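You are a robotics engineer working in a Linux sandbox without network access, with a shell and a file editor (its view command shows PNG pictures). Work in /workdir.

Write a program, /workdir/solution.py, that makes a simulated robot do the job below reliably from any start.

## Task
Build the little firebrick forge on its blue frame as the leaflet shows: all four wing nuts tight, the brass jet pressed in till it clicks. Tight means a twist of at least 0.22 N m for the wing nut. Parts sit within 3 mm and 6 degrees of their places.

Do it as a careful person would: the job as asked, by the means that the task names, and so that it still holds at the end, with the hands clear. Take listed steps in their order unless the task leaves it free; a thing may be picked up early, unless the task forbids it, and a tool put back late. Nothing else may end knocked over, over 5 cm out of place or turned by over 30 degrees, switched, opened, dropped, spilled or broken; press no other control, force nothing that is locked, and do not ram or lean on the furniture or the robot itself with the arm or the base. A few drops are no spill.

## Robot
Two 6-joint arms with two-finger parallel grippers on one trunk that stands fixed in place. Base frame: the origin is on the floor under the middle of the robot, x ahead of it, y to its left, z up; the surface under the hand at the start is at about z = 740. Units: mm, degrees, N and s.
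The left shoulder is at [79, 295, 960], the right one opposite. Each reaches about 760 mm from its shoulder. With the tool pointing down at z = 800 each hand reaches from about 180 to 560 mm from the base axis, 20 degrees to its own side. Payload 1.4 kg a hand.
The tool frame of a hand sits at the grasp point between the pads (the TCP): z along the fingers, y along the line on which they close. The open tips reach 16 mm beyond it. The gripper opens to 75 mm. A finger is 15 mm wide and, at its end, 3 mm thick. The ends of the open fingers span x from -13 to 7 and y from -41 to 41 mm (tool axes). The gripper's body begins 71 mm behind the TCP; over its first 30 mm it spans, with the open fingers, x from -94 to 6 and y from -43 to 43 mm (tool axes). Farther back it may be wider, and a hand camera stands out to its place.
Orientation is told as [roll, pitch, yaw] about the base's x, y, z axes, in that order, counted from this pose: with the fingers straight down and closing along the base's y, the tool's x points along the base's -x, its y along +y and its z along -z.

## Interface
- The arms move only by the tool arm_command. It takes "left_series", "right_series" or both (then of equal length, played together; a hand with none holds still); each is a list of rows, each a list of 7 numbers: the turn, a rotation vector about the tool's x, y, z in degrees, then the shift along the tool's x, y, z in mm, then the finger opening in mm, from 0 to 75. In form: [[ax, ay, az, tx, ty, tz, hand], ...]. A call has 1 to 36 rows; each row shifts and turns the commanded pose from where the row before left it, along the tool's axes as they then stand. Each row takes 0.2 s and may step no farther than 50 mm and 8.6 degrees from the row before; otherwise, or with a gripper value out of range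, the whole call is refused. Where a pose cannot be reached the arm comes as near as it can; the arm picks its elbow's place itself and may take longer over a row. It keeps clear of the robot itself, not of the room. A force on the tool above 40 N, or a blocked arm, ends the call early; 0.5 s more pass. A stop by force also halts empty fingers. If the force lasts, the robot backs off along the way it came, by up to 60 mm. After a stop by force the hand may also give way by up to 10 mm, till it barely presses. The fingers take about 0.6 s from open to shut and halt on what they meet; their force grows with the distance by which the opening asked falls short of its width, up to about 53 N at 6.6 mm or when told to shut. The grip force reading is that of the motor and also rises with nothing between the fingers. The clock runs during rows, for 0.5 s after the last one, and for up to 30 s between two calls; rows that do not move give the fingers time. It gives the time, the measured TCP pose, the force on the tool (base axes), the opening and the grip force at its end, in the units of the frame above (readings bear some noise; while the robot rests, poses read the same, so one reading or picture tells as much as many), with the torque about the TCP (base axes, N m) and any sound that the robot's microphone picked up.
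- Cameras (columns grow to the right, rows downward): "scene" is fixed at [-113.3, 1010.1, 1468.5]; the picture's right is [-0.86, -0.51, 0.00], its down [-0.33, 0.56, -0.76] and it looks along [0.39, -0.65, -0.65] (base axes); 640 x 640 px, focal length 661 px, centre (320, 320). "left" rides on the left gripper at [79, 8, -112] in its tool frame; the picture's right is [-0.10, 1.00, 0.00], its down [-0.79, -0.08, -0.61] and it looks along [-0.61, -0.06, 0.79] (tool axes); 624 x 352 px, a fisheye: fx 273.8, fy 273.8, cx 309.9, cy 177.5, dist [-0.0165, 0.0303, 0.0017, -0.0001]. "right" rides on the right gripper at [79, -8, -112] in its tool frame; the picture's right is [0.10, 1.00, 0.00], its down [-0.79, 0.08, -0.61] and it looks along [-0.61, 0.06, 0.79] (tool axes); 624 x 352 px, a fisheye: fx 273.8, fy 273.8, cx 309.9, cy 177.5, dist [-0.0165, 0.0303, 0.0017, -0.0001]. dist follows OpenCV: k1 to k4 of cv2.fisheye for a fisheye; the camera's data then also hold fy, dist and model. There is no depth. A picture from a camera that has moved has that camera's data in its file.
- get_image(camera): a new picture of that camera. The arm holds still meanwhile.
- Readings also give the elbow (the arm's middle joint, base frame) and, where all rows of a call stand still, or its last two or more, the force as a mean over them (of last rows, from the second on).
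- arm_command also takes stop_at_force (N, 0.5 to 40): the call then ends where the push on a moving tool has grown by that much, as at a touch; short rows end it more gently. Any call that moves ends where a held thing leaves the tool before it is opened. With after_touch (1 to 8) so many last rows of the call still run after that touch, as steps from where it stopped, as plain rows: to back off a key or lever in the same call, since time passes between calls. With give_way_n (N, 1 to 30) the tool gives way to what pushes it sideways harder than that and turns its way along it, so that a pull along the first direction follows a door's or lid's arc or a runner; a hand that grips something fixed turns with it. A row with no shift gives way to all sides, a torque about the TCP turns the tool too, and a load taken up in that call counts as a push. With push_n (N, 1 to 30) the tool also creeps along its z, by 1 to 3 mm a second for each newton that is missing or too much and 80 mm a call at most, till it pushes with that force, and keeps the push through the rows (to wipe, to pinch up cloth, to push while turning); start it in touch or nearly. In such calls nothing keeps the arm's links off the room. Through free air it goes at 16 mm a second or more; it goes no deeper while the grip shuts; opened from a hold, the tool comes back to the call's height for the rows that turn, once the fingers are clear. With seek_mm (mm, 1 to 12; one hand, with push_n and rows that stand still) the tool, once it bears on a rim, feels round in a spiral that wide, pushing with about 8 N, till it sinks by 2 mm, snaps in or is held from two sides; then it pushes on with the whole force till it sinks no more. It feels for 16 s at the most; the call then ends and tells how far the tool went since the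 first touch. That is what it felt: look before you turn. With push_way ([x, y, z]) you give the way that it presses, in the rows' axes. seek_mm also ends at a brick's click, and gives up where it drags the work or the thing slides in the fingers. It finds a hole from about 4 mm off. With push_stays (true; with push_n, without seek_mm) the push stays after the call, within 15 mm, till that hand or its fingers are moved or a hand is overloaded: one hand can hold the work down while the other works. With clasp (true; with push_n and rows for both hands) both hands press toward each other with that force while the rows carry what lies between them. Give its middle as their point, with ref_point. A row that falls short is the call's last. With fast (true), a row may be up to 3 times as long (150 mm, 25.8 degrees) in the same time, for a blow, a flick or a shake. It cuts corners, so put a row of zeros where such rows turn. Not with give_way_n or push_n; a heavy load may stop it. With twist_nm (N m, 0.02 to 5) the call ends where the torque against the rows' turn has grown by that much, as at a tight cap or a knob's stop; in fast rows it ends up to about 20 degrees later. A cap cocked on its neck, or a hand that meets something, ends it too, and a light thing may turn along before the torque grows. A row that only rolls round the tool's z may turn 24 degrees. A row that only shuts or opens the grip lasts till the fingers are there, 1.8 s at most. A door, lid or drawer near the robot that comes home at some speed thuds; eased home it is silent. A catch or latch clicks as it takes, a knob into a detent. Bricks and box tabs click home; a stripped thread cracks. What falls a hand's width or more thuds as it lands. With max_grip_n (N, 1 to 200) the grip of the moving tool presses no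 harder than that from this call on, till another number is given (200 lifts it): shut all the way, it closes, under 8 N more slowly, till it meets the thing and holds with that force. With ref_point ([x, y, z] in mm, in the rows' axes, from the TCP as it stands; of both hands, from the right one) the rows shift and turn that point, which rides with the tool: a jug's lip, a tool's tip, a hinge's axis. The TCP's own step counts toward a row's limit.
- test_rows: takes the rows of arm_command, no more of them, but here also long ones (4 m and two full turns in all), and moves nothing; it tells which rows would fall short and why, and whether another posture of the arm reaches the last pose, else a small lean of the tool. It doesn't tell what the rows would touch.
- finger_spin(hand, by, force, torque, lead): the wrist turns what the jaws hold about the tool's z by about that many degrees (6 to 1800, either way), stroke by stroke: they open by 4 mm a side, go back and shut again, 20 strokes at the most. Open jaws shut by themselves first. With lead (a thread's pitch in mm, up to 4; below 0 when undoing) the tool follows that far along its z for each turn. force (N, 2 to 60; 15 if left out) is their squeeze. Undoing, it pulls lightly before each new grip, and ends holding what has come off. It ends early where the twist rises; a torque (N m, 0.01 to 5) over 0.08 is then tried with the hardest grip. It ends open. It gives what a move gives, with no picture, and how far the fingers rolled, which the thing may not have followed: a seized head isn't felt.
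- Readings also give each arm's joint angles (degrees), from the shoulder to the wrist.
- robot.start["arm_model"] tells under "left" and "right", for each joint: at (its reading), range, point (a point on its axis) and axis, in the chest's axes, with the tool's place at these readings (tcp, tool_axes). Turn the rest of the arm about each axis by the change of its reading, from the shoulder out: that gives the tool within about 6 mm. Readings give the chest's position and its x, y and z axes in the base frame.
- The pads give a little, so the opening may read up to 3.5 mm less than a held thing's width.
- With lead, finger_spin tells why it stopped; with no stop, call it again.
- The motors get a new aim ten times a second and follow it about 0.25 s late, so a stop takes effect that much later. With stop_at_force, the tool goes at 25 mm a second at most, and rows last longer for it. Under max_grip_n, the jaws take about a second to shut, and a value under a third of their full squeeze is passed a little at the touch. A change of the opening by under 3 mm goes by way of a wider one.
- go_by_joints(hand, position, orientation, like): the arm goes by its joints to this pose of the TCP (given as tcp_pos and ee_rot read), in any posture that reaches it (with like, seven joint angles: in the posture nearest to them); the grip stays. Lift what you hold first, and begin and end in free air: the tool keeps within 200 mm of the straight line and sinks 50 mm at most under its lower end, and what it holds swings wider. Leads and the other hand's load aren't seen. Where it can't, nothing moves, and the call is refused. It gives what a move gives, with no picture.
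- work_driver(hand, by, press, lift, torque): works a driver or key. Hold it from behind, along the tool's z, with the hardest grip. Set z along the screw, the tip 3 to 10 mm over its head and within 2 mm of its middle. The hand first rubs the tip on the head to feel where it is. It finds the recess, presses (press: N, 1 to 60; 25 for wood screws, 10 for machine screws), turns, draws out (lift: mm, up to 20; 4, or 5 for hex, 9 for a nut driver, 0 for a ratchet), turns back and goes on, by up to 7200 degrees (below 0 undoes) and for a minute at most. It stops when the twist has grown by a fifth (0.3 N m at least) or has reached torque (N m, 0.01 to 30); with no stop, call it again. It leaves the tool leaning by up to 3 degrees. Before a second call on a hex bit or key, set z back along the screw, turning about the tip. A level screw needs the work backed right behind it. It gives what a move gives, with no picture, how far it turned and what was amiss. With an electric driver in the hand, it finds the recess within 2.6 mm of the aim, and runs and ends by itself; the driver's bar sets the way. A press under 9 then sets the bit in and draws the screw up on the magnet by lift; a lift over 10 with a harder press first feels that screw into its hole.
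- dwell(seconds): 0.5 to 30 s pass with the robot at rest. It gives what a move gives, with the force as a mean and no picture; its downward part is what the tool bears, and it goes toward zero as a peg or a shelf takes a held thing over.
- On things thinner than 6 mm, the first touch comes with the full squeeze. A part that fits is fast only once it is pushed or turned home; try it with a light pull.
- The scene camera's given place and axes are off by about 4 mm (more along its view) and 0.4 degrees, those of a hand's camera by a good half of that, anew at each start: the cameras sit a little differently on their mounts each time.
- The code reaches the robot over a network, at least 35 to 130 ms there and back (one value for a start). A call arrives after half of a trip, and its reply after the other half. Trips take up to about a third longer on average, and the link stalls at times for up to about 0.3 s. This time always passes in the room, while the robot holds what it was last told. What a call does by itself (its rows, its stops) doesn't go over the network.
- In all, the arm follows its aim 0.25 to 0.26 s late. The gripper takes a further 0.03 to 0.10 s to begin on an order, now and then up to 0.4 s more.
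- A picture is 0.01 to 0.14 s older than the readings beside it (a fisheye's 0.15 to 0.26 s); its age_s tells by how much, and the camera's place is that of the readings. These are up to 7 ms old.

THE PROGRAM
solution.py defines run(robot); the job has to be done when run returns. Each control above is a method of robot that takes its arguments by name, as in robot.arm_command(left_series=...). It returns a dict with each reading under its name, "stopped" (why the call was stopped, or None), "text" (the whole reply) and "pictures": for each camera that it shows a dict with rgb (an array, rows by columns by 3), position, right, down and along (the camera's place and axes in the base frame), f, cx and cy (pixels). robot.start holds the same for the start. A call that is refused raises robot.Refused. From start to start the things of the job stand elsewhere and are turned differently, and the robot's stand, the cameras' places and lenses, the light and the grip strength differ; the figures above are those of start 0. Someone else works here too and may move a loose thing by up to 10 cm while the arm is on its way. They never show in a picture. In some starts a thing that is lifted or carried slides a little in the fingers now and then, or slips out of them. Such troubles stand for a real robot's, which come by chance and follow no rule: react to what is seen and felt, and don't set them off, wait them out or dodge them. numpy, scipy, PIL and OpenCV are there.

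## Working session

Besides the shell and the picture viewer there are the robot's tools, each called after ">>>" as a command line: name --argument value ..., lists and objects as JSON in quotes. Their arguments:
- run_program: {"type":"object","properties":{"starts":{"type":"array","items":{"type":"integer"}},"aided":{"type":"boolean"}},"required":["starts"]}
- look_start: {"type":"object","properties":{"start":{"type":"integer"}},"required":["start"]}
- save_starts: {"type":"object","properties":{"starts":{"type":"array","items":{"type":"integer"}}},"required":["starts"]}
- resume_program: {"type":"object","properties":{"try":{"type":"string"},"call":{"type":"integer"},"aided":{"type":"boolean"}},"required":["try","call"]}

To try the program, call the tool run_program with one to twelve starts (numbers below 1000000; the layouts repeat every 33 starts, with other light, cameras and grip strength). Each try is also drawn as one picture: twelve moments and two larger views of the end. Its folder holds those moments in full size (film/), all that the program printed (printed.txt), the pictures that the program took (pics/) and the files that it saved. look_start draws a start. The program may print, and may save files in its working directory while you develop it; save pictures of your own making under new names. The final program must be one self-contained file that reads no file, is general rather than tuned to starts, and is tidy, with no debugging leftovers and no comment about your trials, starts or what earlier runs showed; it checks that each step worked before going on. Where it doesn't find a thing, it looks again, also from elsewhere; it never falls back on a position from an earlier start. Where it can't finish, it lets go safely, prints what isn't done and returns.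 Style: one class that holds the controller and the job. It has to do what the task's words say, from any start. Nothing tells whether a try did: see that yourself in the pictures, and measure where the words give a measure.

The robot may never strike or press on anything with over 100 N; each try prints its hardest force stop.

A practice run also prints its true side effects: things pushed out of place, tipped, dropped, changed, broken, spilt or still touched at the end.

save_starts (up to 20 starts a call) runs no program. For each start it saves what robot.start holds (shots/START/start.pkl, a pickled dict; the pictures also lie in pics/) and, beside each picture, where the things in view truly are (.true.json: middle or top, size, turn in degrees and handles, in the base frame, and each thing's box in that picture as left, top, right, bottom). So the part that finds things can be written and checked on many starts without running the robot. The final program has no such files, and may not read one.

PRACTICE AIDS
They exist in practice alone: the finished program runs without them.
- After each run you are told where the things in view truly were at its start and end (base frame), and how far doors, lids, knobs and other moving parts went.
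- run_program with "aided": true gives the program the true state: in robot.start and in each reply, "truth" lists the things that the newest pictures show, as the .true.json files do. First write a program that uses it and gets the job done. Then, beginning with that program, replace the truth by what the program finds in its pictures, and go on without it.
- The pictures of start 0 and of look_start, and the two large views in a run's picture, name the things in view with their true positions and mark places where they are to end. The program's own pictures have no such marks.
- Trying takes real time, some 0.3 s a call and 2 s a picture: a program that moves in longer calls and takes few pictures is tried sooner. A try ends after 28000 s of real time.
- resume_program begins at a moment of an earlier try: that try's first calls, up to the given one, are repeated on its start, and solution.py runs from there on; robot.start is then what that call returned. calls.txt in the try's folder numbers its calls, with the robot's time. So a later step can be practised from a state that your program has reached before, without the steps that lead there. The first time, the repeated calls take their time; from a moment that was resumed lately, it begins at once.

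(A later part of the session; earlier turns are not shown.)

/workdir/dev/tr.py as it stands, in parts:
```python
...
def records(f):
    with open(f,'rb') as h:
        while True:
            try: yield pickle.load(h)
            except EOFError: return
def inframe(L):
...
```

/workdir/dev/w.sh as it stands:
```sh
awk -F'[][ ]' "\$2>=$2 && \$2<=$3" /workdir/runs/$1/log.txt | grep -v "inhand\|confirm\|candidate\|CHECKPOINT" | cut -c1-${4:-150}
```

```bash
cd /workdir; ls runs/049_start166 | grep -v "^ck_" | head -20; python - <<'E'
import sys; sys.path.insert(0,'dev')
from tr import *
for s in (139,141,142,148,151,158,160,162,165,166):
    out=[]
    for n,t,L in records(f'runs/049_start{s}/truth.pkl'):
        r=inframe(L)
        if r:
            o=[(x,y,a) for z,k,x,y,a,ti in r[2] if k=='short' and z==80]
            if o and (not out or out[-1][1]!=o[0]): out.append((n,o[0]))
            if o: last=n
    print(s,out[-6:],last)
E
grep -h "END\|DONE short" runs/049_start166/log.txt | cut -c1-90
```

```text
calls.txt
film
film.png
log.txt
moves.pkl
pics
printed.txt
seen.pkl
solution.py
truth.pkl
139 [(1053, (-2, 47, -2)), (1054, (-2, 47, -1)), (1056, (-2, 46, -1)), (1058, (-2, 46, 0)), (1062, (-3, 46, 0)), (1072, (-3, 48, 0))] 1261
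141 [(288, (0, 63, 0))] 1039
142 [(479, (1, 65, 0))] 1208
148 [(388, (2, 64, 0))] 1334
151 [(427, (-1, 64, 0)), (725, (-2, 64, 0)), (754, (-1, 64, 0)), (755, (-2, 64, 0)), (767, (-1, 64, 0))] 1163
158 [(384, (1, 63, 0)), (789, (0, 63, 0)), (849, (1, 63, 0)), (974, (2, 63, 0)), (1469, (1, 63, 0)), (1551, (2, 63, 0))] 1782
160 [(268, (1, 64, 0)), (439, (1, 65, 0)), (814, (1, 65, -1))] 1377
162 [(416, (-1, 64, 2)), (420, (-1, 65, 1)), (437, (-1, 64, 1)), (444, (-1, 65, 0)), (448, (0, 64, 0)), (732, (1, 64, -1))] 1173
165 [(300, (1, 62, 0)), (304, (-1, 65, 0)), (322, (-1, 63, 0)), (331, (-2, 64, 1))] 1186
166 [(303, (1, 63, 0)), (568, (0, 63, 0)), (681, (1, 65, 1))] 1088
[307 429] DONE short [-0.5 -0.5  0. ]
[1088 1895] END flat [-0.2  0.9  0.6] 0.18 0
[1088 1895] END flat [-0.6 -1.   0.4] 0.17 0
[1088 1895] END flat [-0.5 -0.1 -0.1] 0.32 0
[1088 1895] END long [-0.5  0.1  0.8] 0.11 0
[1088 1895] END long [ 1.4 -1.2  0.3] 0.38 0
[1088 1895] END short [-3.6  2.4 -0.6] 0.14 0
[1088 1895] END flat [-0.4  0.9  0.5] 0.15 0
[1088 1895] END bored [0.6 0.5 0.8] 0.22 0
[1088 1895] END flat [0.4 0.7 0.5] 0.18 0
[1088 1895] END bar [-1.1  0.6  0.9] 0.39 0
[1088 1895] END bar [-0.   0.   0.6] 0.17 0
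[1088 1895] END nut [ 0.1 -0.1 -6.3] 1.27 0
[1088 1895] END nut [-0.1  0.2 -6.7] 0.82 0
[1088 1895] END nut [-0.6 -0.2 -6.3] 0.80 0
[1088 1895] END nut [-0.5 -0.  -7. ] 0.27 0
[1088 1895] END nozzle [ 0.5 -0.5  0.8] 0.63 0
[1088 1895] END pipe [ 1.1 -0.2  0.4] 0.77 0
[1088 1895] END bell [-0.4  0.5  0.7] 4.64 0
[1088 1895] END jet [-2.8  2.4  0.6] 4.43 0
```

```bash
cd /workdir; python - <<'E'
import sys; sys.path.insert(0,'dev')
from tr import *
for s in (139,):
    out=[]
    for n,t,L in records(f'runs/049_start{s}/truth.pkl'):
        r=inframe(L)
        if r:
            o=[(x,y,z,a) for z,k,x,y,a,ti in r[2] if k=='short' and z<90]
            if o and (not out or out[-1][1]!=o[0]): out.append((n,o[0]))
    print(s,out)
E
grep -h "END\|DONE short" runs/049_start139/log.txt | cut -c1-90; cat runs/049_start139/printed.txt | tail -8
```

```text
139 [(288, (-1, 64, 80, 0)), (310, (-1, 63, 80, 0)), (317, (0, 62, 80, 0)), (538, (-1, 62, 80, 1)), (579, (-1, 62, 80, 0)), (643, (-2, 62, 80, 0)), (647, (-2, 61, 80, 0)), (684, (-1, 61, 80, 0)), (686, (-2, 61, 80, 0)), (702, (-1, 61, 80, 0)), (719, (-1, 62, 80, 0)), (722, (-1, 63, 80, 0)), (726, (-1, 64, 80, 0)), (728, (0, 66, 80, 0)), (729, (0, 67, 80, 0)), (730, (0, 68, 80, 0)), (1007, (0, 67, 80, -1)), (1009, (-1, 66, 80, -1)), (1019, (-1, 65, 80, -1)), (1024, (-1, 64, 80, -1)), (1025, (-1, 63, 80, -1)), (1026, (-1, 61, 80, -1)), (1031, (-1, 58, 80, -1)), (1035, (-1, 57, 80, -2)), (1036, (-2, 55, 80, -2)), (1040, (-2, 54, 80, -2)), (1041, (-2, 52, 80, -2)), (1045, (-2, 51, 80, -2)), (1046, (-2, 50, 80, -2)), (1049, (-2, 49, 80, -2)), (1050, (-2, 48, 80, -2)), (1053, (-2, 47, 80, -2)), (1054, (-2, 47, 80, -1)), (1056, (-2, 46, 80, -1)), (1058, (-2, 46, 80, 0)), (1062, (-3, 46, 80, 0)), (1072, (-3, 48, 80, 0))]
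[321 440] DONE short [ 0.6 -0.8 -0. ]
[1261 2149] END flat [-0.9  0.3  0.2] 0.45 0
[1261 2149] END flat [-0.2 -0.6  0.3] 0.37 1
[1261 2149] END flat [-0.2  0.3  0.1] 0.31 0
[1261 2149] END long [-1.9 -1.   0.4] 0.28 0
[1261 2149] END long [-0.2 -0.1  0.4] 0.10 0
[1261 2149] END short [ 0.4 -0.5  0.1] 0.10 0
[1261 2149] END flat [-1.2  0.2  0.6] 0.24 0
[1261 2149] END bored [0.6 0.9 1. ] 0.30 0
[1261 2149] END flat [0.1 0.1 0.3] 0.07 0
[1261 2149] END bar [-0.7  0.6  0.4] 0.53 0
[1261 2149] END bar [ 0.4 -0.1  0.8] 0.18 0
[1261 2149] END nut [-0.2  0.2 -7.4] 1.20 0
[1261 2149] END nut [ 0.4 -0.6 -6.6] 2.47 0
[1261 2149] END nut [ 0.2 -0.2 -6.5] 1.80 0
[1261 2149] END nut [ 0.8 -0.8 -6.5] 0.61 0
[1261 2149] END nozzle [ 0.6 -0.7  0.8] 0.28 0
[1261 2149] END pipe [-1.   1.1  1.2] 2.64 0
[1261 2149] END bell [ 1.3 -1.8  1.6] 0.60 0
[1261 2149] END jet [ 1.1 -2.7  1.3] 0.58 0
part 6, short: the short brick has to be set again
part 7, flat: the flat did not stay in its place
part 7, flat: the flat is not where it was
part 7, flat: the flat is not where it was
part 15, nut: the nut does not go into its place
All parts are in.
```

```bash
cd /workdir; sh dev/w.sh 049_start139 690 740 130 | grep -v "  see"; echo ....; sh dev/w.sh 049_start139 985 1110 130 | grep -v "  see\|settle"
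```

```text
[690 1071]   nut [-81.8  54.8 156.5] 0.78
[691 1075]   excess [-0.2  1.5 -2.   1.4  0.1  0.4]
[692 1076]   then [-0.2  0.6 -0.4  0.2  0.2  0.4]
[694 1085]   stroke 0 20 14.90 [ 0.1  1.  -1.1  1.  -0.3 -0.5] 0.09 [1.2 0.6 0.9]
[698 1099]   stroke 0 20 14.90 [ 0.2  0.8 -1.   0.9 -0.5 -0.4] 0.07 [0.8 0.4 1.8]
[702 1112]   stroke 0 20 14.90 [-0.   0.4 -0.3  0.4  0.2 -0.3] 0.06 [1.  0.6 1.9]
[706 1125]   stroke 0 20 14.90 [ 0.   0.4 -0.5  0.6  0.5 -0.2] 0.04 [-0.5  0.5  3.1]
[710 1138]   stroke 0 20 14.90 [ 0.1  0.2 -0.1  0.3  0.5 -0.1] 0.02 [-1.4  0.4  3.2]
[714 1151]   stroke 0 20 15.10 [ 0.   0.   0.2 -0.   0.4 -0.1] 0.02 [-0.6  0.4  3. ]
[718 1165]   stroke 0 20 15.10 [ 0.   0.3 -0.3  0.5  0.8 -0.3] 0.05 [-2.1  0.6  3.3]
[722 1178]   stroke 0 20 14.90 [-0.   0.1  0.2 -0.   0.7 -0.1] 0.02 [-0.7  0.5  2.5]
[726 1193]   stroke 0 20 14.90 [-0.1  0.1  0.2 -0.   0.5 -0.4] 0.07 [0.3 0.4 2.2]
[730 1206] stop stopped in row 21 (left hand): the torque grew by the amount asked; the commanded pose is now the measured one
[731 1207]   stroke 0 18 14.60 [-0.  -0.   0.1 -0.   0.1 -0.1] 0.02 [-1.1  0.4  1.9]
[732 1209]   tighten 19 14.00 [-0.2  0.4 -0.3  1.   1.  -4.1] 0.79 0.53
[735 1211]   nut [-82.   55.  151.2] 0.80
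[737 1216] TURN right 26.46 21 tilt 30 [25.8 50.6 48.8 76.5 28.3 78.5] [ 37.5  50.   49.6  75.6 -30.7 -80.4]
....
[986 1670]   peck 2.90 [0.5 1.6] -> [ 0.8 -0.5  7.3] [ 0.3 -0.1  0. ] [-0.1  1.   0.8 -0.7 -0.  -0.1] ray [-0.8  0.1 -0.5]
[988 1673]   peck 2.90 [-1.9  3.3] -> [-1.4  1.4  7.1] [ 0.3 -0.2 -0. ] [-0.1  1.1  0.7 -0.6  0.1  0.1] ray [-0.8  0.1 -0.5]
[988 1673] SETBACK part 15, nut the nut does not go into its place
[994 1678] BRING [364.4 104.1 897.5] [52.4 38.7 69.  45.4  7.8 16. ]
[998 1682]   peck 2.90 [-0.  0.] -> [-0.4  0.3  7.3] [ 0.3  0.5 -0. ] [ 0.   1.1  0.5  0.  -0.2  0.1] ray [-0.8  0.2 -0.5]
[1000 1685]   peck 2.90 [0. 0.] -> [-0.3  0.2  7.2] [0.3 0.4 0. ] [-0.   1.1  0.6 -0.  -0.1  0.1] ray [-0.8  0.2 -0.5]
[1002 1688]   peck 2.90 [ 0.3 -0.6] -> [ 0.5 -0.2  7.3] [ 0.2  0.4 -0. ] [ 0.1  1.1  0.7 -0.2 -0.2  0.1] ray [-0.8  0.2 -0.5]
[1004 1690]   peck 2.90 [0.3 0.1] -> [-0.3  0.3  7.3] [0.2 0.5 0. ] [ 0.1  1.   0.8 -0.1 -0.2  0.1] ray [-0.8  0.2 -0.5]
[1006 1693]   peck 2.90 [-0.3 -0.3] -> [-0.3  0.4  7.3] [ 0.3  0.5 -0. ] [ 0.1  1.1  0.5  0.1 -0.1  0.1] ray [-0.8  0.2 -0.5]
[1008 1696]   peck 2.90 [ 0.7 -0.9] -> [ 2.8 -1.7  1.5] [-0.2 -0.3 -0. ] [ 0.1  0.7  0.2 -0.1 -0.   0.1] ray [-0.8  0.2 -0.5]
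[1011 1700]   released 28.60
[1012 1700] PUT nut [ 2.9 -2.1  1.5] [-1.4 -0.8 -0. ] 0.81
[1012 1700] TURN left 32.95 25 tilt 14 [-30.2  22.1  93.4  64.6  12.8  75.7] [ -29.9   24.    90.6   72.   -14.4 -104.6]
[1017 1710]   nut [-80.8 -55.7 157.4] 0.81
[1019 1715] stop stopped in row 1 (left hand): the held thing left the tool; the commanded pose is now the measured one
[1021 1719]   stroke 19 24 14.30 [-0.   0.6 -0.6  0.3  0.4 -0.6] 0.11 [-0.4 -1.3  2. ]
[1023 1720]   nut [-81.9 -55.1 158.1] 0.78
[1026 1734]   stroke 0 24 14.00 [ 0.1  0.6 -0.7  0.3  0.8 -0.6] 0.11 [-2.7 -1.3  3.1]
[1028 1735]   nut [-82.1 -55.1 157.6] 0.77
[1031 1750]   stroke 0 24 14.00 [ 0.3  0.7 -0.9  0.7  0.6 -0.7] 0.13 [-3.2 -0.5  3.2]
[1033 1751]   nut [-82.  -55.  157.2] 0.78
[1036 1764]   stroke 0 24 14.00 [ 0.2  0.4 -0.5  0.2  0.5 -0.5] 0.09 [-2.4 -0.9  3.4]
[1038 1765]   nut [-81.8 -55.3 156.3] 0.78
[1041 1779]   stroke 0 24 14.00 [ 0.2  0.4 -0.4  0.2  0.8 -0.7] 0.13 [-3.  -0.6  3.2]
[1043 1783]   excess [-0.3  0.4 -0.2 -0.4  1.2  0.6]
[1044 1784]   then [ 0.   0.4 -0.2  0.   0.4  0.2]
[1046 1794]   stroke 0 24 14.00 [ 0.1  0.4 -0.5  0.2  0.9 -0.5] 0.09 [-3.1 -0.9  3.3]
[1050 1808]   stroke 0 24 14.00 [ 0.2  0.2 -0.2  0.1  0.6 -0.8] 0.15 [-2.8 -0.4  3.3]
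[1054 1823]   stroke 0 24 14.00 [ 0.1  0.6 -0.7  0.4  0.8 -0.6] 0.11 [-3.1 -0.9  3.2]
[1058 1837]   stroke 0 24 14.00 [ 0.1  0.4 -0.4  0.1  0.9 -0.6] 0.11 [-3.2 -0.8  2.9]
[1062 1851]   stroke 0 24 14.00 [ 0.1  0.3 -0.3 -0.   1.  -0.5] 0.09 [-3.3 -0.8  3.2]
[1066 1866]   stroke 0 24 14.00 [ 0.   0.7 -0.8  0.5  0.7 -0.4] 0.08 [-1.7 -0.9  2.6]
[1070 1881]   stroke 0 24 14.60 [ 0.   0.5 -0.6  0.5  0.2 -0.7] 0.13 [ 0.4 -0.9  2.5]
[1074 1894] stop stopped in row 18 (left hand): the torque grew by the amount asked; the commanded pose is now the measured one
[1075 1894]   stroke 0 16 14.60 [-0. -0.  0. -0.  0.  0.] -0.00 [-0.6 -1.3  2.7]
[1076 1896]   tighten 17 14.30 [-0.3  0.3 -0.3  0.6  0.8 -2.1] 0.38 0.26
[1077 1897]   tighten 18 14.30 [-0.3  0.2 -0.2  0.5  0.9 -1.9] 0.34 0.29
[1078 1899]   tighten 19 14.30 [-0.3  0.1 -0.1  0.4  0.8 -2.2] 0.40 0.27
[1079 1900]   tighten 20 14.30 [-0.3  0.1 -0.   0.3  0.8 -2.2] 0.40 0.28
[1080 1902]   tighten 21 14.30 [-0.3  0.3 -0.3  0.5  0.8 -2.4] 0.44 0.43
[1081 1903]   tighten 22 14.30 [-0.3  0.2 -0.2  0.5  0.9 -3.1] 0.56 0.42
[1084 1905]   nut [-82.1 -54.8 152. ] 0.80
[1086 1911] TURN right 32.51 25 tilt 14 [ 39.3  31.   79.6  73.9  12.4 104.1] [ 39.6  28.6  83.2  65.2 -14.6 -76.3]
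[1091 1920]   nut [ 82.1 -54.8 151.3] 0.66
[1094 1927] stop stopped in row 6 (right hand): the torque grew by the amount asked; the commanded pose is now the measured one
[1095 1928]   stroke 19 21 12.20 [ 0.  -0.  -0.  -0.   0.   0.1] -0.02 [ 0.8 -1.  -1.5]
[1096 1929]   tighten 22 12.20 [ 0.   0.7 -0.  -0.1 -0.5 -2.4] 0.43 0.32
[1097 1931]   tighten 23 12.40 [-0.1  1.  -0.4  0.3 -0.4 -2.5] 0.45 0.33
[1098 1932]   tighten 24 12.40 [-0.1  1.  -0.3  0.2 -0.4 -2. ] 0.36 0.26
[1101 1934]   nut [ 81.8 -55.4 151.3] 0.70
[1104 1942] stop stopped in row 4 (right hand): the torque grew by the amount asked; the commanded pose is now the measured one
[1105 1943]   stroke 20 21 12.40 [-0.  0. -0.  0.  0.  0.] -0.00 [ 3.4 -0.2 -0.4]
[1106 1944]   tighten 22 12.40 [ 0.1  0.6 -0.2  0.  -1.1 -2.6] 0.47 0.33
[1107 1946]   tighten 23 12.70 [-0.1  0.7 -0.4  0.4 -0.8 -3.4] 0.62 0.50
[1110 1948]   nut [ 82.4 -55.5 151.3] 0.73
```

```bash
cd /workdir; cat > tmp/t70.py <<'E'
import sys; sys.path.insert(0,'dev')
from tr import *
s,a,b=sys.argv[1],int(sys.argv[2]),int(sys.argv[3])
calls=open(f'runs/{s}/calls.txt').read().split('\n')
last=None
for n,t,L in records(f'runs/{s}/truth.pkl'):
    if a<=n<=b:
        r=inframe(L)
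        if r:
            o=' '.join('%s(%d,%d,%d;%d%s)'%(k,x,y,z,a_,'' if not ti else ' T%d'%ti) for z,k,x,y,a_,ti in r[2] if k in sys.argv[4].split(','))
            print(n,round(t,1),calls[n-1][:60].split(None,1)[-1][:34],o if o!=last else '',r[0] if o!=last else ''); last=o
E
python tmp/t70.py 049_start139 1004 1078 short,bored,long
```

```text
1004 1690.3 1690.4 s get_image short(0,68,80;0) long(-56,1,81;0) long(54,0,81;-1) bored(2,1,125;-2) [421.0, 34.0]
1005 1693.1 1693.1 s arm_command  
1006 1693.1 1693.2 s get_image  
1007 1695.8 1695.8 s arm_command short(0,67,80;-1) long(-56,1,81;0) long(54,0,81;-1) bored(2,0,125;-2) [421.0, 34.0]
1008 1695.8 1696.0 s get_image  
1009 1697.2 1697.2 s arm_command short(-1,66,80;-1) long(-56,1,81;0) long(54,0,81;-1) bored(2,0,125;-2) [421.0, 34.0]
1010 1698.2 1698.2 s arm_command  
1011 1700.0 1700.0 s arm_command  
1012 1700.0 1700.1 s get_image  
1013 1704.6 1704.6 s arm_command  
1014 1707.9 1707.9 s arm_command  
1015 1707.9 1708.0 s get_image  
1016 1709.8 1709.8 s arm_command  
1017 1709.8 1710.0 s get_image  
1018 1712.3 1712.3 s arm_command  
1019 1715.1 1715.1 s arm_command short(-1,65,80;-1) long(-56,1,81;0) long(54,0,81;-1) bored(2,0,125;-2) [421.0, 34.0]
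1020 1716.0 1716.0 s go_by_joints short(-1,65,80;-1) long(-56,0,81;0) long(54,0,81;-1) bored(2,0,125;-2) [421.0, 34.0]
1021 1719.0 1719.0 s arm_command  
1022 1720.0 1720.0 s arm_command short(-1,65,80;-1) long(-57,0,81;0) long(54,0,81;-1) bored(2,0,125;-2) [421.0, 34.0]
1023 1720.0 1720.1 s get_image  
1024 1723.6 1723.6 s arm_command short(-1,64,80;-1) long(-57,0,81;0) long(54,0,81;-1) bored(2,0,125;-2) [421.0, 34.0]
1025 1726.8 1726.8 s arm_command short(-1,63,80;-1) long(-57,0,81;0) long(54,0,81;-1) bored(2,0,125;-2) [421.0, 34.0]
1026 1734.1 1734.1 s arm_command short(-1,61,80;-1) long(-57,0,81;0) long(54,0,81;-1) bored(2,1,125;-2) [421.0, 34.0]
1027 1735.1 1735.1 s arm_command long(-57,0,80;0) short(-1,61,80;-1) long(54,0,81;-1) bored(2,0,125;-2) [421.0, 34.0]
1028 1735.1 1735.2 s get_image  
1029 1738.5 1738.5 s arm_command short(-1,61,80;-1) long(-57,0,81;0) long(54,0,81;-1) bored(2,0,125;-2) [421.0, 34.0]
1030 1741.8 1741.8 s arm_command  
1031 1749.8 1749.8 s arm_command short(-1,58,80;-1) long(-57,0,81;0) long(54,0,81;-1) bored(2,1,125;-2) [421.0, 34.0]
1032 1751.2 1751.2 s arm_command  
1033 1751.2 1751.4 s get_image  
1034 1754.9 1754.9 s arm_command  
1035 1758.1 1758.1 s arm_command short(-1,57,80;-2) long(-57,0,81;0) long(54,0,81;-1) bored(2,1,125;-2) [421.0, 34.0]
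1036 1764.2 1764.2 s arm_command short(-2,55,80;-2) long(-57,0,81;0) long(54,0,81;-1) bored(2,1,125;-2) [421.0, 34.0]
1037 1765.2 1765.2 s arm_command long(-57,0,80;0) short(-2,55,80;-2) long(54,0,81;-1) bored(2,1,125;-2) [421.0, 34.0]
1038 1765.2 1765.3 s get_image  
1039 1768.7 1768.7 s arm_command short(-2,55,80;-2) long(-57,0,81;0) long(54,0,81;-1) bored(2,1,125;-2) [421.0, 34.0]
1040 1771.9 1771.9 s arm_command short(-2,54,80;-2) long(-57,0,81;0) long(54,0,81;-1) bored(2,1,125;-2) [421.0, 34.0]
1041 1779.2 1779.2 s arm_command short(-2,52,80;-2) long(-57,0,81;0) long(54,0,81;-1) bored(2,1,125;-2) [421.0, 34.0]
1042 1780.2 1780.2 s arm_command  
1043 1783.0 1783.0 s arm_command  
1044 1783.9 1783.9 s go_by_joints  
1045 1787.1 1787.1 s arm_command short(-2,51,80;-2) long(-57,0,81;0) long(54,0,81;-1) bored(2,1,125;-2) [421.0, 34.0]
1046 1793.5 1793.5 s arm_command short(-2,50,80;-2) long(-57,0,81;0) long(54,0,81;-1) bored(2,1,125;-2) [421.0, 34.0]
1047 1794.5 1794.5 s arm_command  
1048 1797.4 1797.4 s arm_command  
1049 1800.6 1800.6 s arm_command short(-2,49,80;-2) long(-57,0,81;0) long(54,0,81;-1) bored(2,1,125;-2) [421.0, 34.0]
1050 1807.9 1807.9 s arm_command short(-2,48,80;-2) long(-57,-1,81;0) long(54,0,81;-1) bored(2,1,125;-2) [421.0, 34.0]
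1051 1808.9 1808.9 s arm_command long(-57,-1,80;0) short(-2,48,80;-2) long(54,0,81;-1) bored(2,1,125;-2) [421.0, 34.0]
1052 1811.8 1811.8 s arm_command short(-2,48,80;-2) long(-57,-1,81;0) long(54,0,81;-1) bored(2,1,125;-2) [421.0, 34.0]
1053 1815.0 1815.0 s arm_command short(-2,47,80;-2) long(-57,-1,81;0) long(54,0,81;-1) bored(2,1,125;-2) [421.0, 34.0]
1054 1822.7 1822.7 s arm_command short(-2,47,80;-1) long(-57,-1,81;-1) long(54,0,81;-1) bored(2,1,125;-2) [421.0, 34.0]
1055 1823.7 1823.7 s arm_command  
1056 1826.6 1826.6 s arm_command short(-2,46,80;-1) long(-57,-1,81;-1) long(54,0,81;-1) bored(2,1,125;-2) [421.0, 34.0]
1057 1829.8 1829.8 s arm_command  
1058 1836.7 1836.7 s arm_command short(-2,46,80;0) long(-57,-1,81;-1) long(54,0,81;-1) bored(2,1,125;-2) [421.0, 34.0]
1059 1837.7 1837.7 s arm_command  
1060 1840.6 1840.6 s arm_command  
1061 1843.8 1843.8 s arm_command  
1062 1851.0 1851.0 s arm_command short(-3,46,80;0) long(-57,-1,81;-1) long(54,0,81;-1) bored(2,0,125;-2) [421.0, 34.0]
1063 1852.1 1852.1 s arm_command  
1064 1854.9 1854.9 s arm_command  
1065 1858.1 1858.1 s arm_command  
1066 1865.8 1865.8 s arm_command short(-3,46,80;0) long(-57,-1,81;-1) long(54,0,81;-1) bored(2,1,125;-2) [421.0, 34.0]
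1067 1866.8 1866.8 s arm_command  
1068 1869.7 1869.7 s arm_command  
1069 1872.9 1872.9 s arm_command  
1070 1880.6 1880.6 s arm_command short(-3,46,80;0) long(-57,-1,81;0) long(54,0,81;-1) bored(2,0,125;-2) [421.0, 34.0]
1071 1881.6 1881.6 s arm_command  
1072 1884.4 1884.4 s arm_command short(-3,48,80;0) long(-57,-1,81;-1) long(54,0,81;-1) bored(2,1,125;-2) [421.0, 34.0]
1073 1887.7 1887.7 s arm_command  
1074 1893.7 1893.7 s arm_command short(-3,48,80;0) long(-58,-1,81;0) long(54,0,81;-1) bored(2,0,125;-2) [421.0, 34.0]
1075 1894.5 1894.5 s go_by_joints long(-58,-1,80;0) short(-3,48,80;0) long(54,0,81;-1) bored(2,0,125;-2) [421.0, 34.0]
1076 1896.0 1896.0 s arm_command  
1077 1897.4 1897.4 s arm_command  
1078 1898.8 1898.8 s arm_command  
```

```bash
cd /workdir; sh dev/w.sh 049_start139 632 690 130 | grep -v "  see\|settle\|peck"; sh dev/w.sh 049_start139 737 760 130 | grep -v "  see\|settle\|peck";  python tmp/t70.py 049_start139 630 760 short,long | awk 'NF>6' | cut -c1-130 | awk '{k=$6$7$8; n=split(k,a,""); s=""; print}' | head -40
```

```text
[632 966]   tighten 7 14.30 [ 0.4 -1.1  0.6 -0.4 -1.6 -2.4] 0.48 0.48
[633 968]   tighten 8 14.30 [ 0.5 -1.   0.3 -0.  -1.9 -2.6] 0.53 0.52
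[636 970]   nut [ 81.9  54.8 150.5] 0.71
[639 978]   stroke 14 20 12.70 [ 0.   0.4  0.3 -0.2  0.9  2. ] -0.40 [ 3.7  0.3 -1.4]
[645 987]   nut [ 82.2  54.5 150.6] 0.71
[648 995]   stroke 17 20 13.20 [-0.1  0.6 -0.5  0.7  0.2  2.1] -0.42 [ 1.  -0.1  1. ]
[652 1004]   stroke 0 1 14.90 [-0.  -0.8  0.1 -0.1  0.5  1.1] -0.22 [-1.  -0.5  2.3]
[655 1006]   nut [ 82.2  54.6 151.6] 0.70
[657 1012] DONE nut [ 0.2 -0.4 -5.9]
[657 1012] FETCH nut 10.73 [11, 4]
[657 1012] PICK nut right [662.4 -77.6 757.2] tilt 54 [ 5.2 -0.   7.3] [14.9 76.1 47.4 12.9 32.1 27.8]
[658 1014]   excess [-0.3  1.3 -1.3  0.1  0.7  0.2]
[659 1015]   then [-0.3  1.  -0.8 -0.1  0.7  0.2]
[665 1021]   grip 13.20
[667 1023] BRING [472.6 110.3 897.3] [ 53.9  41.4  78.6  12.2 -35.9 -28.3]
[674 1034]   released 29.40
[675 1034] PUT nut [0.4 1.  0.8] [-0.6 -0.1 -0. ] 0.68
[675 1034] TURN left 28.75 21 tilt 22 [-26.2  42.4  62.3  72.   20.2  71. ] [-19.9  45.3  57.2  78.2 -22.6 -83.5]
[680 1044]   nut [-82.   55.5 158.1] 0.78
[683 1057]   stroke 3 20 14.30 [ 0.2  0.6 -0.4  0.4 -0.7 -0.2] 0.03 [1.4 0.2 1.6]
[685 1058]   nut [-81.9  55.5 157.1] 0.80
[688 1070]   stroke 0 20 14.90 [ 0.2  1.  -1.1  0.9 -0.5 -0.2] 0.04 [0.8 0.4 1.1]
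[690 1071]   nut [-81.8  54.8 156.5] 0.78
[737 1216] TURN right 26.46 21 tilt 30 [25.8 50.6 48.8 76.5 28.3 78.5] [ 37.5  50.   49.6  75.6 -30.7 -80.4]
[742 1224]   nut [ 81.9  54.9 150.3] 0.67
[745 1232] stop stopped in row 6 (right hand): the torque grew by the amount asked; the commanded pose is now the measured one
[746 1233]   stroke 8 11 13.00 [-0.  -0.   0.1 -0.   0.1 -0.1] 0.02 [ 4.7 -0.3  0.1]
[747 1234]   tighten 12 13.00 [ 0.   0.6 -0.4 -0.6 -0.6 -2.5] 0.49 0.31
[748 1236]   tighten 13 13.20 [ 0.1  0.7 -0.4 -0.5 -1.4 -3. ] 0.60 0.59
[751 1238]   nut [ 81.9  54.9 150.1] 0.78
[753 1242] DONE nut [ 0.4 -0.6 -6.8]
[753 1242] FETCH nut -inf [11, 12]
[753 1242] PARK nut [255. -45.] -2.63 0.00 -> 0.00
[753 1242] PICK nut right [ 212.1 -193.6  759.8] tilt 26 [-1.9  5.2  5.3] [ 26.9  39.7 120.5  45.6   6.2 -17.1]
630 963.4 963.4 s arm_command long(-56,-1,80;1) long(56,0,80;0) short(-1,62,80;0) [421.0, 34.0]
643 985.9 985.9 s arm_command long(-56,-1,80;1) long(56,0,80;0) short(-2,62,80;0) [421.0, 34.0]
647 993.5 993.5 s arm_command long(-56,-1,80;1) long(56,0,80;0) short(-2,61,80;0) [421.0, 34.0]
648 995.3 995.3 s arm_command long(-56,-2,80;1) long(56,-1,80;0) short(-2,61,80;0) [421.0, 34.0]
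683 1056.6 1056.6 s arm_command long(-56,-1,80;1) long(56,-1,80;0) short(-2,61,80;0) [421.0, 34.0]
684 1057.6 1057.6 s arm_command long(-56,-1,80;1) long(56,-1,80;0) short(-1,61,80;0) [421.0, 34.0]
686 1060.9 1060.9 s arm_command long(-56,-1,80;1) long(56,-1,80;0) short(-2,61,80;0) [421.0, 34.0]
702 1112.1 1112.1 s arm_command long(-56,-2,80;1) long(56,-1,80;0) short(-1,61,80;0) [421.0, 34.0]
706 1125.2 1125.2 s arm_command long(-57,-2,80;1) long(55,-1,80;0) short(-1,61,80;0) [421.0, 34.0]
710 1137.6 1137.6 s arm_command long(-57,-3,80;1) long(55,-1,80;0) short(-1,61,80;0) [421.0, 34.0]
714 1150.9 1150.9 s arm_command long(-57,-3,80;0) long(55,-1,80;-1) short(-1,61,80;0) [421.0, 34.0]
716 1154.8 1154.8 s arm_command long(-58,-3,80;0) long(55,-1,80;0) short(-1,61,80;0) [421.0, 34.0]
717 1158.0 1158.0 s arm_command long(-58,-3,80;0) long(55,-1,80;-1) short(-1,61,80;0) [421.0, 34.0]
718 1165.0 1165.0 s arm_command long(-58,-3,80;1) long(55,-1,80;0) short(-1,61,80;0) [421.0, 34.0]
719 1166.0 1166.0 s arm_command long(-58,-3,80;1) long(55,-1,80;0) short(-1,62,80;0) [421.0, 34.0]
721 1172.1 1172.1 s arm_command long(-58,-3,80;1) long(55,-1,80;-1) short(-1,62,80;0) [421.0, 34.0]
722 1178.3 1178.3 s arm_command long(-57,-2,80;0) long(55,0,80;-1) short(-1,63,80;0) [421.0, 34.0]
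725 1185.3 1185.3 s arm_command long(-57,-3,80;0) long(55,0,80;-1) short(-1,63,80;0) [421.0, 34.0]
726 1192.7 1192.7 s arm_command long(-57,-2,80;1) long(55,0,80;-1) short(-1,64,80;0) [421.0, 34.0]
727 1193.7 1193.7 s arm_command long(-57,-2,80;1) short(-1,64,80;0) long(55,0,81;-1) [421.0, 34.0]
728 1196.6 1196.6 s arm_command long(-57,-1,80;0) short(0,66,80;0) long(54,0,81;-1) [421.0, 34.0]
729 1200.2 1200.2 s arm_command long(-57,0,80;0) long(55,0,80;-1) short(0,67,80;0) [421.0, 34.0]
730 1206.5 1206.5 s arm_command long(-56,1,80;0) short(0,68,80;0) long(54,0,81;-1) [421.0, 34.0]
733 1209.8 1209.8 s arm_command long(-56,1,80;0) short(0,68,80;0) long(55,0,81;-1) [421.0, 34.0]
```

```bash
cd /workdir; sh dev/w.sh 049_start139 605 633 100 | grep -v "  see\|settle\|peck"; echo; for s in 141 142 148 151 158 160 162 165 166; do echo "== $s"; grep -h "stroke\|tighten\|TURN\|  nut \|SETBACK.*nut\|stop stopped" runs/049_start$s/log.txt | python -c "
import sys,re
o=[]
for l in sys.stdin:
    l=l.split(']',1)[1].strip()
    if l.startswith('TURN'): o.append('\n T')
    elif l.startswith('stroke'):
        w=l.split(); tw=float(l.split(']')[1].split()[0]); 
        o.append('.' if w[1]=='0' and abs(tw)<.17 and int(w[2])>=16 and not o[-1]=='!' else 's%s-%s(%.2f)'%(w[1],w[2],tw))
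    elif l.startswith('tighten'): o.append('t%.2f'%float(l.split(']')[1].split()[0]))
    elif l.startswith('nut'):
        z=float(re.findall(r'[-\d.]+',l)[2]); o.append('z%.1f'%z if z<156 else '')
    elif l.startswith('stop'): o.append('!' if 'torque' in l else 'X')
    else: o.append('SETBACK')
print(re.sub(r'(\. +)+',lambda m:'%dx '%m.group(0).count('.'),' '.join(o).replace('0.','_')).replace('_','0.').replace('t0.','t.').replace('(0.','(.').replace('-0.','-.'))
"; done 2>&1 | cut -c1-330
```

```text
[607 921]   nut [ 81.8  55.1 150.2] 0.72
[610 931]   stroke 14 20 12.40 [ 0.   1.2 -1.3  1.  -1.1 -1.3] 0.27 [ 4.6 -0.1 -1. ]
[613 933]   nut [ 81.9  55.  149.6] 0.71
[618 941]   nut [ 82.   54.7 150.3] 0.77
[619 943]   excess [ 0.3  1.2 -1.3  0.7 -0.6 -0.2]
[620 944]   then [ 0.3  1.  -1.   0.7 -0.6 -0.2]
[622 948]   stroke 20 20 13.20 [ 0.1 -0.4  0.3 -0.3 -0.1  0.1] -0.01 [ 0.4 -0.4  2.1]
[626 958] stop stopped in row 6 (right hand): the torque grew by the amount asked; the commanded pos
[627 959]   stroke 0 2 14.60 [ 0.1  0.  -0.  -0.   0.   0. ] -0.00 [ 0.4 -0.1  2.2]
[628 960]   tighten 3 14.00 [-0.  -1.   0.3 -0.4 -0.3 -1.7] 0.35 0.21
[629 962]   tighten 4 14.00 [ 0.1 -0.9  0.3 -0.3 -0.6 -1.6] 0.33 0.33
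[630 963]   tighten 5 14.00 [ 0.2 -0.8 -0.1  0.2 -0.9 -1.9] 0.39 0.32
[631 965]   tighten 6 14.00 [ 0.2 -0.9  0.2 -0.1 -1.1 -2.1] 0.42 0.37
[632 966]   tighten 7 14.30 [ 0.4 -1.1  0.6 -0.4 -1.6 -2.4] 0.48 0.48
[633 968]   tighten 8 14.30 [ 0.5 -1.   0.3 -0.  -1.9 -2.6] 0.53 0.52

== 141

 T  s10-22(.15)  5x s0-22(.19) 5x ! s0-20(.02) t.53 z151.0 s4-14(-.18) z151.5 
 T  s9-22(.19)  12x ! s0-6(.00) t.35 t.36 t.43 t.48 t.54 z150.2 
 T z150.9 ! s7-10(-.02) t.47 t.51 t.54 z151.0 
 T  s11-24(.14)  7x s0-24(.18) s0-24(.21) 1x s0-24(.27) z150.6 ! s0-5(-.00) t.31 t.38 t.43 t.51 t.51 t.51 t.48 t.52 z151.0 s13-23(-.14) z151.8 SETBACK 
 T  s6-24(.10)  3x z153.8 7x s0-24(.17) ! s0-19(-.01) t.29 t.30 t.32 t.39 t.39 z149.0 ! s18-20(-.00) t.45 t.51 t.46 t.31 z149.3 ! s19-23(-.01) z149.1 ! s22-22(-.00) t.44 t.46 z149.2 ! s0-0(-.00) t.49 t.45 t.55 z152.5 
 T z151.4 ! s0-6(-.00) t.53 z151.7
== 142
X X 
 T  2x s0-20(.18)  1x z155.8 3x s0-20(.18) 4x ! s0-13(-.00) t.38 t.56 z150.2 s8-18(-.11) z151.2 
 T  3x z155.9 9x ! s0-9(.02) t.68 z151.0 
 T z151.0 ! s0-2(-.00) t.41 t.47 t.49 t.52 t.60 z150.9 
 T  s16-24(.13)  1x z155.9 10x s0-24(.49) z149.9 ! s18-20(-.02) t.45 t.41 t.39 t.61 z149.7 s2-12(-.11) z150.8 
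 T  ! s18-22(-.02) t.11  4x s0-24(.17) 7x ! s0-5(.03) t.56 z150.6 
 T z151.1 s11-24(.28) z149.8 ! s0-0(-.00) t.36 t.31 t.32 t.37 t.38 t.41 t.44 t.54 z151.4
== 148
X 
 T  12x ! s0-6(.13) t.75 z151.0 s19-24(-.49) s0-5(-.18) z151.6 
 T  s6-18(.15)  1x s15-18(.11)  1x s18-18(-.02) 3x z154.7 s15-18(.11) 1x z153.8 s18-18(-.00) 1x z153.5 s15-18(.03) 1x z152.6 s15-18(.07) 1x z152.8 s15-18(.07) 1x z152.0 SETBACK 
 T z151.9 s13-18(.13) 1x z151.1 s14-18(.12) s0-18(.22) z150.6 ! s13-17(.00) t.30 z150.4 s16-18(.29) z150.4 s16-18(.32) z150.3 s16-18(.33) z150.3 s16-18(.28) z150.4 s16-18(.25) z150.7 s18-18(-.00) ! s0-5(.00) t.14 z149.9 ! s1-1(-.00) t.45 t.45 t.16 z150.3 ! s0-1(.02) t.45 t.41 t.26 z150.2 ! s0-1(.02) t.41 t.45 t.28 t.39 t.16 z150
 T z152.2 ! s0-0(.00) t.48 t.43 t.43 t.77 z151.0 
 T  2x s0-24(.18)  9x ! s0-5(.02) t.51 t.56 z151.3 s20-24(-.27) s0-6(-.21) z150.8 
 T  s1-24(.09)  3x z155.7 3x s0-24(.18) s0-24(.18) s0-24(.18) 2x ! s0-20(-.00) t.25 z150.9 ! s15-18(-.02) t.39 t.49 t.49 t.34 t.17 z151.6 ! s18-21(-.02) z150.7 ! s20-20(.00) t.52 t.43 t.39 t.23 ! s0-0(-.00) t.49 t.54 z150.5 
 T z151.2 ! s0-0(-.00) t.46 t.44 t.44 t.44 t.47 t.54 z151.4
== 151

 T  ! s8-20(-.02) t.17  2x z155.8 9x s0-24(.19) ! s0-2(.00) t.51 t.48 t.55 z151.6 s0-10(-.23) z152.1 
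 T  s12-24(.10)  11x ! s0-20(-.00) t.46 t.55 z151.0 
 T z150.4 ! s10-13(-.02) t.35 t.38 t.36 t.42 t.42 t.50 t.50 t.54 z151.3 
 T  s10-24(.12)  3x z155.8 8x ! s0-17(-.00) t.46 t.58 z151.0 s7-17(-.10) z151.1 
 T  s17-20(.16)  2x s0-20(.18)  s0-20(.18) 2x X 2x z154.3 s18-20(.13) 1x X 3x z151.7 s17-20(.16) ! s0-4(.02) t.55 z151.8 
 T z151.3 ! s6-19(.00) t.31 t.32 t.39 t.44 t.41 z150.9 ! s0-0(-.00) t.39 t.50 t.54 z150.7
== 158

 T  s7-18(.06)  1x X  s18-18(-.04)  1x X  s18-18(-.02)  1x s14-18(.02) z155.6 1x z155.5 s14-18(.08) 1x z154.7 s14-18(.08) 1x z154.4 s15-18(.04) 1x z153.5 s15-18(.04) 1x z153.1 s15-18(.08) X z153.5 SETBACK 
 T z153.3 s18-18(.00) 1x z152.3 s14-18(.08) 1x z152.0 s14-18(.00) 1x z151.4 s14-18(.06) ! s0-15(.04) t.73 z150.4 s5-15(-.11) z150.7 
 T  s9-22(.11)  7x s0-22(.18) s0-22(.18) s0-22(.20) 1x s0-22(.33) z151.2 s16-22(.42) z150.9 z150.8 s22-22(.08) z150.2 s22-22(.09) z150.2 s22-22(.11) z150.5 s22-22(.13) z150.3 s22-22(.15) z150.3 s22-22(-.05) SETBACK 
 T z150.4 ! s0-0(-.00) t.39 t.35 t.46 t.56 z150.1 
 T z150.9 ! s4-6(.00) t.53 z151.1 
 T  11x s0-24(.19) z149.8 X z150.6 s22-24(.27) z150.7 ! s0-1(-.00) t.37 t.40 t.51 t.54 z152.5 s18-24(-.26) s0-4(-.31) z150.6 
 T  ! s0-17(-.00) t.18  s15-24(.17)  10x X s0-3(-.00) z151.2 s2-24(.18) ! s0-15(-.01) t.32 t.36 t.36 t.39 t.48 t.52 t.52 z151.4 
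 T z151.1 ! s0-0(-.02) t.37 t.49 t.45 t.51 t.55 z151.1
== 160

 T  s10-24(.04)  2x z155.9 9x ! s0-20(-.00) t.40 t.45 t.48 t.54 z150.2 s3-13(-.18) z150.5 
 T  s11-24(.13)  11x X 1x z153.0 s21-24(.25) ! s0-10(.00) t.49 t.57 z151.2 
 T z150.5 z150.5 ! s12-12(-.01) t.42 t.53 z150.3 
 T  s11-24(.15)  2x z155.6 9x ! s0-10(.04) t.46 t.52 z150.8 s15-24(-.06) s0-1(-.19) z150.5 
 T  ! s0-21(-.02) t.15  ! s19-20(-.01) t.11  11x ! s0-14(.01) t.55 z150.7 
 T z150.8 ! s0-1(-.02) t.30 t.31 t.28 t.41 t.40 t.39 t.46 t.51 t.55 z151.4
== 162
X 
 T  s0-24(.17)  3x z154.4 3x s0-24(.17) 4x ! s0-3(.00) t.50 t.56 z151.2 s0-10(-.09) z151.1 
 T  s8-24(.04)  2x z154.8 9x ! s0-17(-.00) t.43 t.52 z151.6 
 T z151.8 s14-24(.30) z151.3 ! s0-0(-.00) t.35 t.25 z151.8 ! s0-3(-.00) t.38 t.40 t.45 t.52 t.48 t.55 z151.4 
 T  s9-24(.08)  s0-24(.17)  8x s0-24(.17) 1x ! s0-16(.01) t.54 z151.2 s9-19(-.09) z151.9 
 T  s18-24(-.01)  12x ! s0-3(.00) t.50 t.49 t.55 z151.0 
 T z151.0 ! s3-6(-.02) t.15 z151.2 ! s7-15(-.02) t.32 t.33 t.34 t.40 t.41 t.45 t.47 t.44 t.53 z150.9
== 165

 T  s8-20(.02)  11x s0-20(.21) z150.4 ! s17-18(.00) t.40 t.36 z150.4 z150.6 s19-20(.33) z149.5 s18-20(.35) z149.3 s18-20(.35) z149.4 s18-20(.35) z150.2 s18-20(.36) z149.4 s18-20(.34) z150.0 s18-20(.28) z150.7 s18-20(.32) z150.0 s18-20(.28) z150.6 s18-20(.26) SETBACK 
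 T z150.8 s18-20(.32) z150.2 s18-20(.32) z150.1 s18-20(.22) ! s0-0(.02) t.46 t.58 z150.3 s0-10(-.20) z150.3 
 T  ! s10-23(-.01) t.11  4x s0-24(.21) 5x s0-24(.20) s0-24(.25) ! s0-11(.00) t.48 t.55 z150.6 
 T z149.9 ! s10-13(-.00) t.34 t.37 t.40 t.50 t.49 t.49 t.28 z150.5 ! s15-18(.02) t.36 t.46 z150.2 s18-20(.50) z148.5 z150.1 ! s18-18(-.02) t.34 t.55 z148.7 
 T  s13-24(.08)  12x z149.8 ! s11-11(-.00) t.39 t.46 t.53 z150.4 s9-19(-.09) z150.9 
 T  s7-24(.08)  1x s0-24(.18)  4x s0-24(.23) 1x s0-24(.19) s0-24(.19) 1x s0-24(.44) z155.9 ! s19-20(-.02) t.42 t.44 t.49 t.55 z150.7 
 T z150.5 ! s4-6(-.02) t.39 t.42 t.51 t.52 t.48 t.47 t.64 z150.7
== 166

 T  s11-24(.11)  11x s0-24(.24) ! s0-7(.00) t.59 z151.5 s19-24(-.14) s0-5(-.21) z151.1 
 T  11x z151.3 s21-22(.14) s0-22(.26) z152.1 ! s4-19(.02) t.41 t.42 t.42 z150.8 s19-22(.40) z150.9 s20-22(.28) z151.3 ! s0-0(-.01) t.29 t.39 t.34 t.45 t.43 t1.07 z151.3 
 T z151.4 ! s0-0(.02) t.56 z151.9 
 T  s11-24(.10)  9x s0-24(.17) 1x X s0-10(-.00) z151.5 ! s9-11(-.02) t.28 t.39 t.46 t.59 z151.3 s8-18(-.11) z152.1 
 T  ! s15-23(-.02) t.15  11x X 1x z150.8 ! s20-23(-.00) t.36 z150.5 ! s0-0(-.01) t.44 t.48 t.50 t.59 z151.1 
 T z151.3 ! s5-8(-.02) t.30 t.36 t.38 t.39 t.45 t.47 t.49 t.60 z151.3
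```

```bash
cd /workdir; python tmp/t70.py 049_start158 400 1230 bored | awk 'NF>6' | cut -c1-90 | tail -12; sh dev/w.sh 049_start158 1128 1175 150 | grep -v "settle" | head -50
```

```text
443 642.5 642.5 s arm_command bored(-1,-8,125;0) [426.0, 15.0]
445 643.9 643.9 s arm_command bored(0,-3,125;0) [426.0, 15.0]
447 645.3 645.3 s arm_command bored(0,-2,125;0) [426.0, 15.0]
449 646.8 646.8 s arm_command bored(0,-1,125;0) [426.0, 15.0]
453 649.6 649.6 s arm_command bored(-1,-1,125;0) [426.0, 15.0]
455 651.0 651.0 s arm_command bored(-1,0,125;0) [426.0, 15.0]
767 1176.4 1176.4 s arm_command bored(0,0,125;0) [426.0, 15.0]
789 1210.7 1210.7 s arm_command bored(-1,0,125;0) [426.0, 15.0]
974 1606.4 1606.4 s arm_command bored(0,0,125;0) [426.0, 16.0]
1210 2155.7 2155.7 s arm_command bored(2,0,125;0) [426.0, 16.0]
1216 2164.2 2164.2 s arm_command bored(1,0,125;0) [426.0, 16.0]
1218 2167.7 2167.7 s arm_command bored(2,0,125;0) [426.0, 16.0]
[1128 1977]   stroke 0 24 14.00 [ 0.1  0.2  0.  -0.2  0.1 -0.6] 0.11 [-0.5 -0.9  1.9]
[1132 1992]   stroke 0 24 14.00 [ 0.1  0.1  0.2 -0.3  0.3 -0.8] 0.14 [-1.2 -0.6  1.9]
[1136 2006]   stroke 0 24 14.00 [ 0.1  0.1  0.2 -0.5  0.2 -0.4] 0.07 [-0.7 -1.   1.7]
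[1140 2020]   stroke 0 24 13.80 [ 0.1 -0.   0.5 -0.5  0.1 -0.6] 0.11 [-0.6 -0.1  1.3]
[1144 2034]   stroke 0 24 13.50 [ 0.1  0.   0.5 -0.7 -0.1 -0.6] 0.11 [-0.1 -1.2  0.9]
[1148 2047]   stroke 0 24 13.00 [ 0.3  0.1  0.6 -0.9 -0.  -0.5] 0.09 [-2.3 -0.9  0.2]
[1152 2057] stop stopped in row 5 (left hand): the held thing left the tool; the commanded pose is now the measured one
[1153 2058]   stroke 0 3 7.30 [-0.  0.  0. -0. -0.  0.] -0.00 [-1.3  0.1 -5. ]
[1156 2060]   see frame 71 0.59 0.70
[1156 2060]   nut [-82.  -55.5 151.2] 0.79
[1159 2073]   stroke 2 24 12.70 [ 0.2  0.4 -0.   0.  -0.  -1. ] 0.18 [-0.9 -0.2  0.9]
[1163 2086] stop stopped in row 17 (left hand): the torque grew by the amount asked; the commanded pose is now the measured one
[1164 2087]   stroke 0 15 13.50 [-0.   0.  -0.  -0.   0.   0.1] -0.01 [ 0.5  0.3 -0.3]
[1165 2088]   tighten 16 13.00 [ 0.2  0.8 -0.5  0.5 -1.  -1.8] 0.32 0.24
[1166 2090]   tighten 17 13.00 [ 0.   0.7 -0.3  0.3 -1.  -2. ] 0.36 0.34
[1167 2091]   tighten 18 13.00 [ 0.   0.7 -0.3  0.4 -0.9 -2. ] 0.36 0.26
[1168 2092]   tighten 19 13.00 [ 0.   0.7 -0.3  0.5 -0.9 -2.2] 0.39 0.36
[1169 2094]   tighten 20 13.00 [ 0.2  0.8 -0.5  0.7 -0.9 -2.7] 0.48 0.38
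[1170 2095]   tighten 21 13.00 [ 0.1  0.7 -0.4  0.6 -0.8 -2.9] 0.52 0.38
[1171 2097]   tighten 22 13.00 [-0.   0.6 -0.1  0.5 -0.7 -2.9] 0.52 0.40
[1174 2099]   see frame 121 0.75 0.77
[1174 2099]   nut [-82.5 -55.1 151.4] 0.71
```

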